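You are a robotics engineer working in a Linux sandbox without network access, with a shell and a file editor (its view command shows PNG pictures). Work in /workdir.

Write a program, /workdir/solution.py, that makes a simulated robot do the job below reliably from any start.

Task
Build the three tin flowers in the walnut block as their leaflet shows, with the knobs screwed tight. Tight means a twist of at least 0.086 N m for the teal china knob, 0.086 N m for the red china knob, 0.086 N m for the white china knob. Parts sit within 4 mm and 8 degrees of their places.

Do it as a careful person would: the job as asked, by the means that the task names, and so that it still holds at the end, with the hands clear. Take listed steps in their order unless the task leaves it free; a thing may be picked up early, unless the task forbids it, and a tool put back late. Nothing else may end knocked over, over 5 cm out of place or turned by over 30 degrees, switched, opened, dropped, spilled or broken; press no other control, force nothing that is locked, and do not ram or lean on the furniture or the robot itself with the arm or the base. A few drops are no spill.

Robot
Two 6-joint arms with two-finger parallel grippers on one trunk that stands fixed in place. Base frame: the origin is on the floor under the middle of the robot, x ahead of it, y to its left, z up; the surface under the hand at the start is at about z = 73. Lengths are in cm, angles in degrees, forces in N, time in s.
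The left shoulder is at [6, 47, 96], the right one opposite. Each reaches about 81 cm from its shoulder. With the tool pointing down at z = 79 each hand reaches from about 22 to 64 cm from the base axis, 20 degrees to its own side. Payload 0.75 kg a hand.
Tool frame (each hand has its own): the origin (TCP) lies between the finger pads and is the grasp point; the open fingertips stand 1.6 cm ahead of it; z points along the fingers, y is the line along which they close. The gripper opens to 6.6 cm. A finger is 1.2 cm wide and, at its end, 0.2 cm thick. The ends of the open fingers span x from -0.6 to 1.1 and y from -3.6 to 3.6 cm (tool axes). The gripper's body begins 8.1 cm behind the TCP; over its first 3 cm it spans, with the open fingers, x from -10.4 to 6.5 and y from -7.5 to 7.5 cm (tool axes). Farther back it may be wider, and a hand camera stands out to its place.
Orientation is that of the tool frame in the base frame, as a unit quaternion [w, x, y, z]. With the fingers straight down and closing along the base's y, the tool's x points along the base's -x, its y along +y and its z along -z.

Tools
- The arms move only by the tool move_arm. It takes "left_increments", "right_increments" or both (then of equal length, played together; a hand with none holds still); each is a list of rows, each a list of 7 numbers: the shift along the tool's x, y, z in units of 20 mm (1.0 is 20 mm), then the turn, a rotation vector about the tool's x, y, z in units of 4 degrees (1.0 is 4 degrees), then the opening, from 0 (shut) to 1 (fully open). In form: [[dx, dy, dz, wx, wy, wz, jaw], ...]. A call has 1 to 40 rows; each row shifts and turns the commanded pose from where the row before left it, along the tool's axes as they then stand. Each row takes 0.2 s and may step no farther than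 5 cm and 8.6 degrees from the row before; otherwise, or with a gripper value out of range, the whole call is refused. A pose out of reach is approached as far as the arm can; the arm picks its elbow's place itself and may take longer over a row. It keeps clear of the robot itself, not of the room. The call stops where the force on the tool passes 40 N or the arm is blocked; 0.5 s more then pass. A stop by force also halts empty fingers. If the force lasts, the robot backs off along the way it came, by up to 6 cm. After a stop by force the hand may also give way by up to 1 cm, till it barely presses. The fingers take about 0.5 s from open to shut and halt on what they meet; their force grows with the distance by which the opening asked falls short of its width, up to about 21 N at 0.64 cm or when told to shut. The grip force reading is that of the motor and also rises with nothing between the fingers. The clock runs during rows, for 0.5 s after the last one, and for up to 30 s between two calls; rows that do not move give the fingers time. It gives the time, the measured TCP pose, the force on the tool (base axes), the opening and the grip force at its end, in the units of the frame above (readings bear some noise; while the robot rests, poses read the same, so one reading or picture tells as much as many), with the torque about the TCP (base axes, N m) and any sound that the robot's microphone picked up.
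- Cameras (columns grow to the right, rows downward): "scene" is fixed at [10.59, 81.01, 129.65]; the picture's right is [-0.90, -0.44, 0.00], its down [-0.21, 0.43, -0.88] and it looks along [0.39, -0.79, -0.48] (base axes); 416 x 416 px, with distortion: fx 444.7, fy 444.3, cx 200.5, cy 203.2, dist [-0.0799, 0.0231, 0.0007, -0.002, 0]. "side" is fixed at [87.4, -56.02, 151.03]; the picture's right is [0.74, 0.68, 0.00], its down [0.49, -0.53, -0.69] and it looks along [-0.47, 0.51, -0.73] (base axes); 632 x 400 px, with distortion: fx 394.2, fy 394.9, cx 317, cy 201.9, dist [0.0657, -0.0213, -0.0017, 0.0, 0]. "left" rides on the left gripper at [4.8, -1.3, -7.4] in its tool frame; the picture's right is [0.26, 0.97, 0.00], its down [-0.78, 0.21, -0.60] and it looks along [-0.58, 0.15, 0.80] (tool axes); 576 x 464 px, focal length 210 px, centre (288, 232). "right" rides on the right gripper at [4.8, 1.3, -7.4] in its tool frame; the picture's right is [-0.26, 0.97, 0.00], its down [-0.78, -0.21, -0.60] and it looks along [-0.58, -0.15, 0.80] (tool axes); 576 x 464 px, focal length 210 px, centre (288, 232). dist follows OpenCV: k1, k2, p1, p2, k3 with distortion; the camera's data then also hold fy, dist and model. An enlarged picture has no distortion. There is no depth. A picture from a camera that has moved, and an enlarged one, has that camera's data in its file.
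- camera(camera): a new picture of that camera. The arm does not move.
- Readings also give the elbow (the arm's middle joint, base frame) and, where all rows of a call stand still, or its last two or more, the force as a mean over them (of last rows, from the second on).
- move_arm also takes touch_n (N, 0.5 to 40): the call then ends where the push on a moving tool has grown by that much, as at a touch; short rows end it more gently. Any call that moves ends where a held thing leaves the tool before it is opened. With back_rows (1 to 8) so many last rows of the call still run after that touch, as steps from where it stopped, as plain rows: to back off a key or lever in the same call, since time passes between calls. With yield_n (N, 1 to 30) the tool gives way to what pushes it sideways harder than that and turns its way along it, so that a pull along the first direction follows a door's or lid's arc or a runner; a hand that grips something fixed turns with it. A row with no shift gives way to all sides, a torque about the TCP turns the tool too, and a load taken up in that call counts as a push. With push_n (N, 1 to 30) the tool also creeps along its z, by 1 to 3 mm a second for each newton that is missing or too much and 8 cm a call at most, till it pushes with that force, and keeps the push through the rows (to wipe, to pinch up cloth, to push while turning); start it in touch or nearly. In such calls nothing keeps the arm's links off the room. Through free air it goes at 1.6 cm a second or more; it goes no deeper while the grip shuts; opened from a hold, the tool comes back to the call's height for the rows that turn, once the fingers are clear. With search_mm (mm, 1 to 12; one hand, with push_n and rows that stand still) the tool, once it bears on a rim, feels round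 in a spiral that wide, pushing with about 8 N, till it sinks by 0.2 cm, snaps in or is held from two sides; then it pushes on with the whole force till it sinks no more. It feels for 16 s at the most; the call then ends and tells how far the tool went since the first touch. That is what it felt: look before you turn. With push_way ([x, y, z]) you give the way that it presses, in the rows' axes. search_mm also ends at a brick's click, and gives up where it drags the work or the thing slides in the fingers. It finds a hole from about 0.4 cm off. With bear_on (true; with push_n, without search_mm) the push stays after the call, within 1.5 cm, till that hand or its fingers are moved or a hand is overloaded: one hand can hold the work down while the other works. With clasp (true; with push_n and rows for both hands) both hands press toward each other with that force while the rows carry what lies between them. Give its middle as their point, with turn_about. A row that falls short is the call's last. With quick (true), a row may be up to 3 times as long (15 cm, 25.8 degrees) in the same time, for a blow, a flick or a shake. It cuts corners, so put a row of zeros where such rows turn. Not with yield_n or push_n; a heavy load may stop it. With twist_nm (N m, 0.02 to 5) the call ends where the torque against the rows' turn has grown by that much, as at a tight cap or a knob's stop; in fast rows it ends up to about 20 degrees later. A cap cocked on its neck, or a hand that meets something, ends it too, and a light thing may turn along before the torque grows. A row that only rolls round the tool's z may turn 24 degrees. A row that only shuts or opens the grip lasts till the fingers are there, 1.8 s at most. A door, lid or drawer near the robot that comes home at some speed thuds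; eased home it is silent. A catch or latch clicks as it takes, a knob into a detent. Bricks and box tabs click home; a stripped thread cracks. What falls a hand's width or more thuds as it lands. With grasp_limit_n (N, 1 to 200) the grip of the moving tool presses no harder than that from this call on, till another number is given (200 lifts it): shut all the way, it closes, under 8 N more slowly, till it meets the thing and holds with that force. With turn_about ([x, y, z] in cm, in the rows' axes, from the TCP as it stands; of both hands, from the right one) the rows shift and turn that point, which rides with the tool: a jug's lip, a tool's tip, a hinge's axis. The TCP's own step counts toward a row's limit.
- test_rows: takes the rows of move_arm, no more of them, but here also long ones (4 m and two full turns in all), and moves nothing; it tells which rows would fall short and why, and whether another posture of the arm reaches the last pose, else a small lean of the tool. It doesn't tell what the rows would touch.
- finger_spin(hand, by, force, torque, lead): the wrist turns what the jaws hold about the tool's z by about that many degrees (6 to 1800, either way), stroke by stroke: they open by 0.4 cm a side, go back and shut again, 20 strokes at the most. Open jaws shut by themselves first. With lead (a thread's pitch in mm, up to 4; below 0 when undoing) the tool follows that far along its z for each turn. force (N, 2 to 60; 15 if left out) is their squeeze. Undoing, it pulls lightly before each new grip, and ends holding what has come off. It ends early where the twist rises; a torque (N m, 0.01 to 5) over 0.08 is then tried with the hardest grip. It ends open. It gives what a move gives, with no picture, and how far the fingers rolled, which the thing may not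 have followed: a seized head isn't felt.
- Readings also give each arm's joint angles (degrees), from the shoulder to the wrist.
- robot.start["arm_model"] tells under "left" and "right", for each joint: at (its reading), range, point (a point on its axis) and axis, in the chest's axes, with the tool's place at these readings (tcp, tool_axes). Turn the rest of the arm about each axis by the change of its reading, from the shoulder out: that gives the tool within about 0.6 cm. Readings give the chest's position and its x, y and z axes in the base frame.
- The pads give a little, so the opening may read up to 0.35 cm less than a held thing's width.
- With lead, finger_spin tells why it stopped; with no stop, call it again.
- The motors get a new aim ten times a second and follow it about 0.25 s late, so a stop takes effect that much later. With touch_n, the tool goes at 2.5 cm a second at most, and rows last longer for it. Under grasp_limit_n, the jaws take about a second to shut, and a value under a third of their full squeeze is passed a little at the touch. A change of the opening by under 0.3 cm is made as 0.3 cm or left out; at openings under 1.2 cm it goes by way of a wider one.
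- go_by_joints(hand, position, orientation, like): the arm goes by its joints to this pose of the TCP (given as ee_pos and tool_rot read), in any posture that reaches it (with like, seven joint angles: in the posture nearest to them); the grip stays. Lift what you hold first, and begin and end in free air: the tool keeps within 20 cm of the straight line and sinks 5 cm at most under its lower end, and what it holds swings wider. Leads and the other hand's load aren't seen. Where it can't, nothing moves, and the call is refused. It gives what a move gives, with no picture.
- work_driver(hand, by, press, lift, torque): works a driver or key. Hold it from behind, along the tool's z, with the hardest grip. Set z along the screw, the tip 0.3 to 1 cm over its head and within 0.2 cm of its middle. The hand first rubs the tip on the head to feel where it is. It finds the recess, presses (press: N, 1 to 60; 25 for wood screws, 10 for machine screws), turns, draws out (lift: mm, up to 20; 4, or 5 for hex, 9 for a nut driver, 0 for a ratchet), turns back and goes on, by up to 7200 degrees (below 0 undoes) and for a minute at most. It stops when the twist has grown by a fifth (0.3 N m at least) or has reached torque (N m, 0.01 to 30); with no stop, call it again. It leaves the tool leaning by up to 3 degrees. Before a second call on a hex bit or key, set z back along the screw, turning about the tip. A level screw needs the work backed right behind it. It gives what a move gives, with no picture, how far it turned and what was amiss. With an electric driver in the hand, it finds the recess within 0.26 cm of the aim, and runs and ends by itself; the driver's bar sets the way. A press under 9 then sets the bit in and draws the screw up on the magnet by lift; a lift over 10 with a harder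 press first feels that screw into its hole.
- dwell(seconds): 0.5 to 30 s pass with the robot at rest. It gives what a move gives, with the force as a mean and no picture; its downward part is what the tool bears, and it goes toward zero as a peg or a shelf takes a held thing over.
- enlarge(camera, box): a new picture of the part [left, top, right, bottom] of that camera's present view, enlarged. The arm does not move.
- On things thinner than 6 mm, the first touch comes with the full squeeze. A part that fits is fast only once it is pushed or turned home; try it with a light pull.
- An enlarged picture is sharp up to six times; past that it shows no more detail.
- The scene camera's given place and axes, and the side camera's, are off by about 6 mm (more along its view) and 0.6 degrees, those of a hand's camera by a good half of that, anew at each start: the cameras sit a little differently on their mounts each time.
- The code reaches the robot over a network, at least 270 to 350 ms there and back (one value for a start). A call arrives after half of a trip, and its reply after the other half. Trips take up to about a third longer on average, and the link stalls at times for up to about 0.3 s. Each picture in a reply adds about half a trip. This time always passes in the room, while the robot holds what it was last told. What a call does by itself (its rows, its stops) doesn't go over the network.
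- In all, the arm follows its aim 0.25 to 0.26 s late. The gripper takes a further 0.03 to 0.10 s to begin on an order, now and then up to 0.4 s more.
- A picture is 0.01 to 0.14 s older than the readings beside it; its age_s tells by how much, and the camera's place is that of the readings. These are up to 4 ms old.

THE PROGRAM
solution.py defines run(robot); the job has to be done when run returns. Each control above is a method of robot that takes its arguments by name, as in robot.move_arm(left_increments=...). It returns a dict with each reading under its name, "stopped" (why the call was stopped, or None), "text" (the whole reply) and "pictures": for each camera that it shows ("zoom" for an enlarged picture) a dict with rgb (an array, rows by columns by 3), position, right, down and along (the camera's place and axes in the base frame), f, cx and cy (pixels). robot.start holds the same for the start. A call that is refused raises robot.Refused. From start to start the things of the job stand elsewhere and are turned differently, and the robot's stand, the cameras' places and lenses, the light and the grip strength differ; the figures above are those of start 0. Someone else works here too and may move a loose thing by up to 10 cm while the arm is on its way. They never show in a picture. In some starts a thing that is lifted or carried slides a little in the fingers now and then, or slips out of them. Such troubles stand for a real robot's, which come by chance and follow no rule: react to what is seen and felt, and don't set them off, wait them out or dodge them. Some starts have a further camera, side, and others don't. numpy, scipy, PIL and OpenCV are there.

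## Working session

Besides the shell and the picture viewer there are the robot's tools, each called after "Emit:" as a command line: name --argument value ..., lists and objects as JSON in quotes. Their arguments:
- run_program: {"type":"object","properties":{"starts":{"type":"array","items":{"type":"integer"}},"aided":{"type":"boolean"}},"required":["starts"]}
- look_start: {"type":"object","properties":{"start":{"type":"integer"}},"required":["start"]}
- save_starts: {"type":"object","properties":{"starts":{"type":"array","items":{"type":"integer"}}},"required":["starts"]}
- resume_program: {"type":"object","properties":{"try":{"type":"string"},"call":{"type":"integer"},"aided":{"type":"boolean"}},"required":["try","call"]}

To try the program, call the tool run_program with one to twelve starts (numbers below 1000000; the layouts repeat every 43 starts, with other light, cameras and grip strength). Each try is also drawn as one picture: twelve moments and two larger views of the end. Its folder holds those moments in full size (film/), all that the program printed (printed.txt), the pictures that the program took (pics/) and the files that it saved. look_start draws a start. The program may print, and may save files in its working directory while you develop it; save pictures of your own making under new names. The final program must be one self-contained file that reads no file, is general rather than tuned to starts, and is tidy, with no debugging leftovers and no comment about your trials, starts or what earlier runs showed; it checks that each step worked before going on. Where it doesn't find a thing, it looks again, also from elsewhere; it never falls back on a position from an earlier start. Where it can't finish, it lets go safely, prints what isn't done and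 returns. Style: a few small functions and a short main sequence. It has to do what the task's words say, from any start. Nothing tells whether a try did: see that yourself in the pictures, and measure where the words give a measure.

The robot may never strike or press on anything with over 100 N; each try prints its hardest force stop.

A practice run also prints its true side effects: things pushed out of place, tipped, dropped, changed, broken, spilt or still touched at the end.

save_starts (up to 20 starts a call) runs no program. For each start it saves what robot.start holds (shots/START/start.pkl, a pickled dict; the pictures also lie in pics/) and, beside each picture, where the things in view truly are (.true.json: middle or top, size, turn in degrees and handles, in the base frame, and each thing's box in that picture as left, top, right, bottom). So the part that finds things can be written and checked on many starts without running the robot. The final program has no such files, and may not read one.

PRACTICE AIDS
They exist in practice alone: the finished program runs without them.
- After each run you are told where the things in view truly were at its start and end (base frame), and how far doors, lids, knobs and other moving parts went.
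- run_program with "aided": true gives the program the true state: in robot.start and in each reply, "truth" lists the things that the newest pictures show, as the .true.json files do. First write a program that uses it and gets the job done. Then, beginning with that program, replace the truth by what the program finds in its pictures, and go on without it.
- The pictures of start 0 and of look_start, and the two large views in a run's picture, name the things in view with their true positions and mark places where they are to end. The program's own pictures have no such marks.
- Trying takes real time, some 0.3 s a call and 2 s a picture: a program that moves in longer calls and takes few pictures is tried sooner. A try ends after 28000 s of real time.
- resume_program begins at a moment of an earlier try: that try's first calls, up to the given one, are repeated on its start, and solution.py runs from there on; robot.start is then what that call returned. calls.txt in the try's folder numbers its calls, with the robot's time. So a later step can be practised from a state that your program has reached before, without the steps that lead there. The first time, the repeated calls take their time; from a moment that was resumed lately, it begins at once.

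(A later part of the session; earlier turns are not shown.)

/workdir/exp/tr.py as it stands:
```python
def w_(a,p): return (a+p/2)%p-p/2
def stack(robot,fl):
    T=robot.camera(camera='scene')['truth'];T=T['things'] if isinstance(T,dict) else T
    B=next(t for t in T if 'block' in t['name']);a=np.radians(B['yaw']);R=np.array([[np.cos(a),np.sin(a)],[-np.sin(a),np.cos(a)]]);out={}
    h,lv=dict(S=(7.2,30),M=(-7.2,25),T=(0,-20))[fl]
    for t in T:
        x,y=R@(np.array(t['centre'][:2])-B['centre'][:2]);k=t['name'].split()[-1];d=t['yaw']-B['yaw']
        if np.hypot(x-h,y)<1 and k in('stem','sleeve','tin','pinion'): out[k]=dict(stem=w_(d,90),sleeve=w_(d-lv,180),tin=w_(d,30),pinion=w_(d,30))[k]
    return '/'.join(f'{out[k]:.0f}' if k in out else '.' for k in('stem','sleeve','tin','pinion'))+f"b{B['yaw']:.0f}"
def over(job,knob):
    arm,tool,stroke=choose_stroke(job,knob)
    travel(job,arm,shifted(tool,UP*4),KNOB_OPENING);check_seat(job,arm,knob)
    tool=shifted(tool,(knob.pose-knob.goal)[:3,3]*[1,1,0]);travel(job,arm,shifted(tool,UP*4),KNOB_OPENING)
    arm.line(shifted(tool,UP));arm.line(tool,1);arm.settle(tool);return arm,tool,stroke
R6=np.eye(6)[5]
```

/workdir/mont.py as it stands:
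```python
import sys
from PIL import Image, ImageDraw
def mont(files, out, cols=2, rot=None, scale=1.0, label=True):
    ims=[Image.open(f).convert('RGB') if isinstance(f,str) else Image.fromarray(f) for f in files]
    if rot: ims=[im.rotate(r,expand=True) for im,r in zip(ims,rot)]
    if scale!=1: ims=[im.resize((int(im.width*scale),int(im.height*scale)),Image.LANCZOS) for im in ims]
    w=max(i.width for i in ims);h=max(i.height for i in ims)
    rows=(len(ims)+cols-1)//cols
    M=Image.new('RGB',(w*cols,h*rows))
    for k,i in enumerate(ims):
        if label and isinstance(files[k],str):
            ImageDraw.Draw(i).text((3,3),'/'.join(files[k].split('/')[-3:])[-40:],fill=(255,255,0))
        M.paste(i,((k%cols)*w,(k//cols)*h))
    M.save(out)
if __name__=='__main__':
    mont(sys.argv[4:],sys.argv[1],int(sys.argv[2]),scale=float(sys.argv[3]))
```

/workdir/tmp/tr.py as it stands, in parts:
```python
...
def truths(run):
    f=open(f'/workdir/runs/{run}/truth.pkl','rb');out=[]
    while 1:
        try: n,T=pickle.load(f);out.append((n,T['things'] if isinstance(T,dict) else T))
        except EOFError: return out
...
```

```bash
cd /workdir; cut -c1-140 runs/028_start4/printed.txt; cut -c1-140 runs/029_start4/printed.txt; cat exp/k4.py; grep -A40 "stroke white" runs/030_start60/log.txt | grep turn | cut -c1-80 | head -40
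```

```text
begin 0/7/5/5b-89
comb 0 0/7/5/5b-89 -2/5/3/3b-89 [ 0.03  0.06 -0.05]
comb 1 -2/5/3/3b-89 -2/5/2/3b-89 [ 0.1   0.05 -0.02]
comb 2 -1/5/3/3b-89 -2/5/3/2b-89 [ 0.1   0.07 -0.02]
comb 3 -1/5/3/2b-89 -2/4/2/1b-89 [ 0.08  0.02 -0.02]
comb 4 -2/4/2/1b-89 -2/3/1/1b-89 [ 0.08  0.01 -0.03]
comb 5 -1/4/1/1b-89 -2/3/1/0b-89 [ 0.05  0.01 -0.01]
comb 6 -1/3/1/0b-89 -1/3/1/1b-89 [0.12 0.03 0.02]
comb 7 0/4/2/1b-89 -2/2/0/-1b-89 [0.07 0.05 0.07]
sep 0 -1/2/0/-1b-89 -1/2/0/-1b-89 -1/3/1/0b-89 -1/3/0/0b-89 [0.14 0.04 0.03]
sep 1 -1/3/1/0b-89 -1/3/1/0b-89 0/3/1/0b-89 -2/2/-1/-2b-89 [0.07 0.06 0.09]
sep 2 -1/2/-1/-1b-89 -1/2/-1/-1b-89 -1/2/-1/-1b-89 -2/1/-2/-2b-89 [0.09 0.08 0.09]
sep 3 -1/1/-1/-2b-89 -1/1/-1/-2b-89 -1/2/-1/-2b-89 -1/2/-1/-2b-89 [0.14 0.1  0.1 ]
sep 4 -1/2/-1/-2b-89 -1/2/-1/-2b-89 -1/2/-1/-2b-89 -2/1/-2/-3b-89 [0.12 0.09 0.09]
sep 5 -1/2/-1/-2b-89 -1/2/-1/-2b-89 -1/3/0/-2b-89 -2/1/-2/-3b-89 [0.08 0.08 0.09]
sep 6 -2/1/-2/-3b-89 -2/1/-2/-3b-89 -1/1/-2/-3b-89 -2/1/-2/-3b-89 [0.11 0.09 0.08]
sep 7 -1/1/-2/-3b-89 -1/1/-2/-3b-89 -1/2/-1/-2b-89 -1/2/-2/-3b-89 [0.14 0.12 0.11]
comb5 0 -1/2/-1/-2b-89 -3/0/-3/-4b-89 [0.06 0.11 0.09]
comb5 1 -2/1/-3/-4b-89 -2/0/-3/-4b-89 [0.08 0.08 0.08]
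comb5 2 -2/0/-3/-4b-89 -2/0/-3/-4b-89 [0.1  0.13 0.09]
comb5 3 -2/0/-3/-4b-89 -2/0/-3/-4b-89 [0.15 0.15 0.13]
comb5 4 -1/1/-3/-4b-89 -2/0/-3/-5b-89 [0.08 0.12 0.11]
comb5 5 -2/0/-3/-4b-89 -2/0/-4/-5b-89 [0.06 0.12 0.08]
comb5 6 -2/0/-4/-5b-89 -2/0/-3/-4b-89 [0.13 0.17 0.16]
comb5 7 0/1/-2/-4b-89 -2/-1/-4/-6b-89 [0.09 0.16 0.17]
sep5 0 -1/0/-3/-5b-89 -1/0/-3/-5b-89 -1/0/-4/-5b-89 -1/0/-4/-5b-89 [0.13 0.09 0.14]
sep5 1 0/1/-3/-4b-89 0/1/-3/-4b-89 0/1/-3/-4b-89 -2/-1/-5/-6b-89 [0.08 0.1  0.19]
sep5 2 -1/-1/-4/-5b-89 -1/-1/-4/-5b-89 -1/-1/-4/-5b-89 -2/-1/-5/-6b-89 [0.08 0.08 0.17]
sep5 3 -2/-1/-5/-6b-89 -2/-1/-5/-6b-89 -2/-1/-5/-6b-89 -2/-2/-6/-7b-89 [0.07 0.09 0.17]
sep5 4 -2/-2/-5/-6b-89 -2/-2/-5/-6b-89 -2/-2/-5/-6b-89 -2/-2/-5/-6b-89 [0.09 0.13 0.18]
sep5 5 -2/-2/-5/-6b-89 -2/-2/-5/-6b-89 -2/-1/-5/-6b-89 -2/-2/-5/-7b-89 [0.1  0.06 0.14]
sep5 6 -2/-1/-5/-6b-89 -2/-1/-5/-6b-89 -2/-1/-5/-6b-89 -2/-2/-5/-6b-89 [0.09 0.1  0.13]
sep5 7 -2/-1/-5/-6b-89 -2/-1/-5/-6b-89 -2/-1/-5/-6b-89 -3/-3/-7/-8b-89 [0.07 0.08 0.17]
end 0 -3/-3/-6/-8b-89 -3/-3/-6/-8b-89 -3/-2/-6/-7b-89 -2/-1/-5/-6b-89 59.604485532526674 False
end 1 -1/-1/-5/-6b-89 -1/-1/-5/-6b-89 -1/-1/-4/-5b-89 -1/0/-4/-5b-89 59.549296390992794 False
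end 2 -1/0/-3/-4b-89 -1/0/-3/-4b-89 0/0/-3/-4b-89 -2/-2/-5/-6b-89 59.51799035721936 False
end 3 -2/-1/-5/-6b-89 -2/-1/-5/-6b-89 -2/-1/-5/-6b-89 -2/-1/-5/-6b-89 59.51324352150507 False
end 4 -1/-1/-5/-6b-89 -1/-1/-5/-6b-89 -1/0/-4/-5b-89 -4/-3/-7/-8b-89 59.00972610218833 False
end 5 -2/-2/-6/-7b-89 -2/-2/-6/-7b-89 -2/-1/-5/-6b-89 -2/-2/-6/-7b-89 13.57798977793108 True
end 6 -2/-2/-6/-7b-89 -2/-2/-6/-7b-89 -2/-2/-6/-7b-89 0/1/-3/-4b-89 5.535244695646199 True
end 7 0/1/-3/-4b-89 0/1/-3/-4b-89 0/1/-3/-4b-89 0/0/-4/-5b-89 6.99230986247764 True
0/0/-4/-5b-89
begin ././4/4b-89 0/5/6/6b-89
pre 0 ././-1/-1b-89 [-0.07 -0.01  0.04] [-3.1, -2.2, -0.1]
slow fwd ././-7/-8b-89 [0.07 0.02 0.11] [-5.5, -7.6, -0.9]
slow back ././-1/-1b-89 [-0.04  0.12  0.27] [-5.1, -4.6, -0.3]
press fwd ././-6/-6b-89 [-0.11  0.    0.19] [-0.4, -0.2, -0.4]
press back ././-3/-3b-89 [-0.2   0.12  0.49] [-6.8, -10.7, 0.9]
x- fwd ././-6/-6b-89 [-0.1   0.11  0.18] [-0.3, -2.1, -1.0]
x- back ././0/2b-89 [-0.09 -0.11  0.17] [-4.7, -7.2, 0.4]
y+ fwd ././-9/-8b-89 [0.2  0.17 0.25] [-0.4, -2.5, 0.5]
y+ back ././-4/-3b-89 [-0.11  0.28  0.36] [-0.5, 0.7, 1.1]
long 90 ././-10/-8b-89 [-0.13  0.12  0.1 ] [-6.5, -7.6, 0.5]
0/5/6/6b-89 89.63522731546567
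long 120 ././-11/-9b-89 [-0.14  0.13  0.12] [-1.9, -3.3, -0.6]
0/5/6/6b-89 119.71453238776688
long 150 ././-13/-11b-89 [-0.09  0.15  0.16] [0.6, 1.1, 0.3]
0/5/6/6b-89 149.74760777988627
././-13/-11b-89
def run(robot):
    robot=Counting(robot);job=restore(robot,'027_start4',659);white,teal,red=job.parts[-3:]
    add_part(job,white);arm,tool,stroke=over(job,white);S=lambda:stack(robot,'S');start=arm.aim.copy();print('begin',S())
    for k in range(8):
        arm.grip(KNOB_OPENING,start);a=S();arm.grip(0,start+R6*stroke,twist_nm=TWIST);print('comb',k,a,S(),arm.pose[:3,3]-tool[:3,3])
    for k in range(8):
        arm.grip(KNOB_OPENING);a=S();arm.send([start]);b=S();arm.grip(0);c=S();arm.send([start+R6*stroke],twist_nm=TWIST);print('sep',k,a,b,c,S(),arm.pose[:3,3]-tool[:3,3])
    for k in range(8):
        arm.grip(KNOB_OPENING,start);a=S();arm.grip(0,start+R6*stroke,twist_nm=TWIST,grasp_limit_n=5);print('comb5',k,a,S(),arm.pose[:3,3]-tool[:3,3])
    for k in range(8):
        arm.grip(KNOB_OPENING);a=S();arm.send([start]);b=S();arm.grip(0);c=S();arm.send([start+R6*stroke],twist_nm=TWIST);print('sep5',k,a,b,c,S(),arm.pose[:3,3]-tool[:3,3])
    for k in range(8):
        arm.grip(KNOB_OPENING);a=S();arm.send([start]);b=S();arm.grip(0,grasp_limit_n=200);c=S();arm.send([start+R6*stroke],twist_nm=TWIST);print('end',k,a,b,c,S(),arm.joints[5]-start[5],arm.reply['stopped'] is not None)
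    let_go(arm,KNOB_OPENING);print(S())
[642]    turn 0 0 59.16 0.09 2.46 [-0.03  0.12  0.13] 
[644]    turn 1 0 59.29 0.08 2.46 [0.   0.14 0.21] 
[647]    turn 2 0 59.32 0.09 2.50 [-0.01  0.14  0.04] 
[650]    turn 3 0 59.49 0.11 2.48 [-0.15  0.16  0.01] 
[652]    turn 4 0 59.51 0.02 2.48 [-0.1   0.12  0.03] 
[654]    turn 5 0 59.48 0.11 2.48 [0.   0.16 0.13] 
[657]    turn 6 0 59.53 0.10 2.50 [-0.07  0.17  0.09] 
[660]    turn 7 0 60.11 -0.01 2.46 [-0.05  0.16  0.08] 
[664]    turn 8 0 59.73 -0.04 2.46 [-0.03  0.13  0.13] 
[667]    turn 9 0 59.75 0.11 2.50 [-0.13  0.12  0.02] 
[669]    turn 10 0 59.67 0.10 2.46 [0.01 0.07 0.15] 
[671]    turn 11 0 59.59 0.03 2.48 [0.06 0.12 0.18] 
[673]    turn 12 0 59.48 0.09 2.50 [0.06 0.1  0.17] 
[676]    turn 13 0 59.76 0.07 2.48 [-0.05  0.11  0.01] 
[678]    turn 14 0 59.18 0.12 2.48 [0.08 0.07 0.12] 
[681]    turn 15 0 59.68 0.06 2.46 [-0.01  0.13  0.06] 
[683]    turn 16 0 59.20 0.08 2.50 [0.06 0.14 0.15] 
[686]    turn 17 0 59.72 0.02 2.46 [0.01 0.08 0.07] 
[689]    turn 18 0 59.67 0.06 2.46 [0.04 0.11 0.16] 
[692]    turn 19 0 59.89 0.01 2.50 [-0.01  0.11  0.13] 
[695]    turn 20 0 59.61 -0.02 2.46 [-0.01  0.1  -0.02] 
[697]    turn 21 0 59.50 0.00 2.46 [0.   0.11 0.05] 
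[699]    turn 22 0 59.57 0.04 2.50 [0.03 0.12 0.11] 
[702]    turn 23 0 59.66 0.03 2.46 [-0.1   0.1  -0.01] 
[704]    turn 24 0 59.58 0.10 2.48 [-0.04  0.16  0.08] 
[706]    turn 25 0 59.63 0.08 2.48 [-0.01  0.13  0.11] 
[709]    turn 26 0 59.15 0.05 2.48 [0.07 0.09 0.17] 
[712]    turn 27 0 59.54 0.11 2.48 [-0.01  0.09  0.02] 
[714]    turn 28 0 59.83 0.01 2.46 [-0.03  0.12  0.05] 
[716]    turn 29 0 59.50 0.08 2.50 [-0.04  0.15  0.08] 
[718]    turn 30 0 59.66 0.07 2.46 [0.   0.14 0.09] 
[720]    turn 31 0 59.57 0.01 2.46 [0.02 0.13 0.14] 
[723]    turn 32 0 59.67 0.00 2.50 [-0.11  0.07  0.09] 
[725]    turn 33 0 59.52 0.12 2.46 [-0.07  0.14  0.14] 
[727]    turn 34 0 59.30 -0.01 2.45 [0.05 0.09 0.18] 
[729]    turn 35 0 59.51 -0.01 2.43 [0.05 0.09 0.2 ] 
[731]    turn 36 0 59.28 0.17 2.43 [0.03 0.1  0.18] 
[733]    turn 37 1 27.40 0.04 2.43 [0.1  0.07 0.19] 
[735]    turn 38 2 16.43 0.00 2.43 [0.11 0.02 0.12] 
[757]    turned short flower's leaf sleeve 0.74 -10.61  #94 #95
```

```bash
cd /workdir/runs; sed -n '/checkpoint short stem/,/surveyed/p' 030_start50/log.txt | cut -c1-170; echo; sed -n '/checkpoint middle stem/,/surveyed/p' 030_start62/log.txt | cut -c1-170; echo;  sed -n '/checkpoint short stem/,/surveyed/p' 030_start69/log.txt | cut -c1-170; echo; sed -n '/checkpoint block/,/checkpoint short stem/p' 030_start48/log.txt | cut -c1-170
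```

```text
[243] == checkpoint short stem cpu 55 t 473.7 
[243] fetch middle stem ((left True 0.94) (right True inf)) (0.53 0.00) 
[243] pick middle stem left [12. 31. -0.] tilt 0.04 lean -22.50 az 225 
[245]    seen 0.84 d[0.02 0.04 0.  ] r[ 0.1  0.  -0.6]  #23
[247]    at [0.   0.04 0.13] 
[249]    width 0.48 
[251]    held middle stem 0.86 d[ 0.08 -0.06  0.01] r[ 0.2 -0.4  0.5]  #24
[251]    seat 0.56 release 0.00 heading 131.21 
[254]    held middle stem 0.78 d[ 0.    0.03 -0.  ] r[-0.   0.1 -0.1]  #25
[254]    base block 0.83 d[ 0.01  0.06 -0.  ] r[ 0.  -0.   0.1]  #26
[261]    engage [0.   0.1  0.41] [ 0.32 -0.28  0.06] (-4.10 8.50 -0.20) 0.48 
[263]    seat 1.73 release 0.00 heading 131.50 
[265]    held middle stem 0.76 d[ 0.11  0.22 -0.  ] r[ 0.4  1.3 -1. ]  #27
[265]    base block 0.83 d[-0.02 -0.01 -0.  ] r[ 0. -0.  0.]  #28
[270]    engage [ 0.05 -0.02  0.45] [ 0.23 -0.31 -0.02] (-1.10 1.00 1.30) 0.48 
[272]    seat 2.88 release 0.00 heading 133.05 
[274]    held middle stem 0.70 d[0.04 0.09 0.02] r[-0.2  0.8 -0.6]  #29
[274]    base block 0.82 d[ 0.01 -0.01 -0.  ] r[ 0. -0. -0.]  #30
[281]    engage [0.05 0.03 0.54] [ 0.25 -0.36 -0.  ] (2.90 -9.40 3.00) 0.48 
[283]    seat 4.07 release 0.00 heading 133.80 
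[285]    held middle stem 0.68 d[0.18 0.27 0.01] r[ 0.6  1.7 -0.3]  #31
[285]    base block 0.81 d[ 0.02 -0.   -0.  ] r[ 0.  -0.  -0.1]  #32
[292]    engage [-0.13  0.02  0.42] [ 0.16 -0.26  0.05] (-7.50 17.60 -1.00) 0.48 
[294]    seat 5.29 release 0.00 heading 134.79 
[296]    held middle stem 0.69 d[0.11 0.12 0.07] r[ 0.5  0.7 -0.1]  #33
[296]    base block 0.82 d[-0.02  0.01 -0.  ] r[ 0. -0.  0.]  #34
[299]    engage [-0.04  0.03  0.39] [ 0.28 -0.48  0.09] (1.80 -3.30 2.40) 0.48 
[301] TROUBLE the middle stem does not go on ((left [-66.18  44.1   57.2    6.51  53.61 157.14] 0.48)) 
[302] set down middle stem [11.4 45.6 -1.2] 0.00 0.59 
[441] surveyed block [-9.63  6.93 -0.  ] 86.71 missing (middle stem) tilted ((short flower's leaf sleeve 90)) 

[243] == checkpoint middle stem cpu 63 t 440.7 
[243] fetch tall stem ((left True 0.22) (right True inf)) (0.16 0.00) 
[243] pick tall stem left [12.01 24.52 -0.  ] tilt 0.06 lean -7.50 az 270 
[246]    seen 0.81 d[-0.08 -0.02 -0.  ] r[-0.3 -0.1 -0.5]  #21
[250]    at [ 0.05  0.01 -0.07] 
[252]    width 0.49 
[254]    held tall stem 0.77 d[ 0.09  0.03 -0.01] r[0.3 0.  1.1]  #22
[254]    seat 0.53 release 0.00 heading 177.88 
[256]    held tall stem 0.72 d[-0.02 -0.02 -0.01] r[-0.  -0.1 -0.1]  #23
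[256]    base block 0.83 d[-0.01 -0.03 -0.  ] r[-0.  0. -0.]  #24
[263]    engage [-0.09  0.23 -0.03] [ 0.15 -0.11 -0.14] (-6.20 12.20 -1.80) 0.52 
[265]    seat 0.19 release 0.00 heading 87.91 
[268]    held tall stem 0.70 d[-0.07  0.24 -0.61] r[-0.5 -0.   6.9]  #25
[268]    base block 0.85 d[-0.04 -0.02 -0.  ] r[ 0. -0. -0.]  #26
[274]    engage [ 0.04 -0.    0.48] [ 0.09 -0.1  -0.4 ] (-11.20 19.50 -6.50) 0.49 
[275]    engage [ 0.04 -0.    0.48] [ 0.15 -0.19 -0.74] (-2.80 5.80 -2.60) 0.49 
[277]    seat 1.50 release 0.00 heading 81.01 
[279]    held tall stem 0.72 d[-0.    0.12 -0.  ] r[-0.3  0.   1. ]  #27
[279]    base block 0.85 d[ 0.03  0.03 -0.  ] r[ 0. -0.  0.]  #28
[286]    engage [-0.01 -0.    0.33] [ 0.11 -0.16 -0.6 ] (-6.20 9.90 -3.60) 0.49 
[287]    home [ 0.28 -0.65  0.9 ] (5.90 -9.90 7.60) 0.52 [ -58.63   45.02   51.67   -4.08   77.29 -134.85] 
[290]    sits tall stem 0.43 False  #29
[294]    sits tall stem 0.20 False  #30 #31
[294] TROUBLE the tall stem is not on its seat ((left [-52.68  47.99  47.1   -3.48  85.7   85.51] 6.60)) 
[434] surveyed block [-9.74 -2.91  0.  ] -90.74 missing (tall stem) tilted () 

[589] == checkpoint short stem cpu 105 t 1035.7 
[589] fetch middle stem ((left True 0.09) (right True inf)) (0.00 0.09) 
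[589] pick middle stem left [12.04 31.06 -0.  ] tilt 0.02 lean -7.50 az 270 
[592]    seen 0.81 d[ 0.12  0.04 -0.  ] r[-0.1  0.1 -0.2]  #69
[595]    at [-0.02 -0.04  0.1 ] 
[597]    width 0.48 
[599]    held middle stem 0.77 d[-0.08 -0.17 -3.06] r[-0.9 -0.5 -1.1]  #70
[599]    seat 0.06 release 0.00 heading -174.61 
[600] TROUBLE stopped in row 5 (left hand): the held thing left the tool; the commanded pose is now the measured one ((left [-25.93  43.03  49.88  -2.72  84.63 150.37] 0.
[606]    sits middle stem 0.22 False  #71 #72
[744] surveyed block [-9.74  6.85 -0.01] -85.38 missing (middle stem) tilted () 

[337] == checkpoint block cpu 91 t 631.5 
[337] fetch short stem ((left True 0.83) (right True inf)) (0.41 0.00) 
[337] pick short stem left [12.   18.02 -0.  ] tilt 0.01 lean -22.50 az 315 
[339]    seen 0.83 d[ 0.06 -0.02  0.  ] r[-0.1  0.1  0.2]  #16
[345]    at [ 0.04 -0.15  0.18] 
[347]    width 0.46 
[349]    held short stem 0.74 d[-0.01  0.01  0.03] r[-0.6  0.7 -1. ]  #17
[349]    seat 0.41 release 0.00 heading 136.78 
[351]    held short stem 0.74 d[-0.04 -0.   -0.01] r[ 0.3 -0.5  0.7]  #18
[351]    base block 0.72 d[ 0.04  0.01 -0.  ] r[-0.  -0.   0.1]  #19
[358]    engage [0.   0.06 0.21] [ 0.07 -0.13 -0.11] (-5.80 13.30 -0.50) 0.46 
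[360]    seat 1.61 release 0.00 heading 135.93 
[362]    held short stem 0.74 d[0.28 0.21 0.34] r[-1.6  1.1 -0. ]  #20
[362]    base block 0.69 d[-0.01 -0.02 -0.  ] r[-0.  0.  0.]  #21
[366]    engage [ 0.04 -0.03  0.48] [ 0.33 -0.27  0.26] (-3.00 9.80 3.40) 0.46 
[368]    seat 2.83 release 0.00 heading 136.79 
[370]    held short stem 0.72 d[-0.64  0.85  0.14] r[-7.2 -5.8 -1.5]  #22
[370]    base block 0.74 d[ 0.02 -0.01  0.  ] r[-0. -0.  0.]  #23
[370]    seat 3.24 release 0.00 heading 139.07 
[372]    held short stem 0.74 d[ 0.02 -0.04 -0.01] r[0.6 0.2 0.3]  #24
[372]    base block 0.70 d[ 0.01  0.03 -0.  ] r[0.  0.  0.1]  #25
[377]    engage [ 0.02 -0.05  0.59] [ 0.41 -0.42  0.32] (5.50 -13.70 5.00) 0.46 
[379]    seat 4.41 release 0.00 heading 138.57 
[381]    held short stem 0.70 d[-0.06  0.04  0.04] r[-1.1 -1.2 -0. ]  #26
[381]    base block 0.70 d[-0.   -0.02 -0.  ] r[ 0. -0. -0.]  #27
[388]    engage [0.04 0.16 0.51] [ 0.19 -0.4   0.33] (-2.80 7.50 3.00) 0.48 
[390] TROUBLE the short stem does not go on ((left [-68.11  41.99  71.49  16.98  38.   139.42] 0.48)) 
[391] set down short stem [-5.4 25.2  0. ] 0.00 0.94 
[518] surveyed block [-6.66 -3.1  -0.  ] -89.82 missing () tilted ((middle flower's spindle 90)) 
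[524]    gleam () 
[524]    gleam (0.37) 
[524] examine middle flower's spindle True 89.91 d[0.02 0.03 0.05] r[  0.2   0.8 124.8]  #28 #29 #30
[524] fetch short stem ((left True 0.84) (right True inf)) (0.43 0.00) 
[524] pick short stem left [-5.21 24.84  0.02] tilt 0.08 lean -22.50 az 270 
[527]    seen 0.85 d[ 0.12 -0.05  0.  ] r[0.  0.2 0.7]  #31
[532]    at [-0.   -0.02 -0.04] 
[534]    width 0.46 
[536]    held short stem 0.74 d[0.07 0.02 0.03] r[ 0.3  0.4 -0.5]  #32
[536]    seat 0.43 release 0.00 heading 90.81 
[539]    held short stem 0.69 d[ 0.04  0.06 -0.02] r[-0.1 -0.1  0.2]  #33
[539]    base block 0.80 d[-0.01 -0.01 -0.  ] r[0. 0. 0.]  #34
[543]    engage [ 0.05 -0.02  0.55] [-0.07  0.   -0.93] (4.60 -9.50 -0.90) 0.46 
[544]    home [-0.02  0.    0.37] (-10.90 21.00 -0.40) 0.46 [ -60.74   51.76   56.06  -14.27   55.04 -148.5 ] 
[547]    sits short stem 0.87 (0.13 0.00)  #35
[547] == checkpoint short stem cpu 136 t 1035.0 
```

```bash
cd /workdir/tmp; python - <<'EOF'
from tr import *
T=dict(truths('030_start50'))
for t in T[254]:
    if 'stem' in t['name'] or 'block' in t['name']: print(t)
EOF
cd ..; python mont.py tmp/m.png 3 0.75 runs/030_start50/v0{25,26,28}.jpg runs/030_start62/v0{24,26,29}.jpg
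```

```text
{'name': 'walnut block', 'centre': [34.4, -3.0, 76.1], 'size': [22.4, 8.4, 3.8], 'yaw': 87.0, 'tilt': 0, 'foot_top_z': [74.2, 78.0]}
{'name': 'middle stem', 'centre': [29.9, -5.5, 87.0], 'size': [1.2, 1.2, 11.0], 'yaw': -93.0, 'tilt': 0, 'foot_top_z': [81.5, 92.6]}
{'name': 'tall stem', 'centre': [56.0, 14.5, 81.3], 'size': [1.2, 1.2, 14.3], 'yaw': -90.0, 'tilt': 0, 'foot_top_z': [74.2, 88.4]}
{'name': 'short stem', 'centre': [34.8, 4.2, 79.7], 'size': [1.2, 1.2, 7.8], 'yaw': 177.0, 'tilt': 0, 'foot_top_z': [75.8, 83.6]}
```

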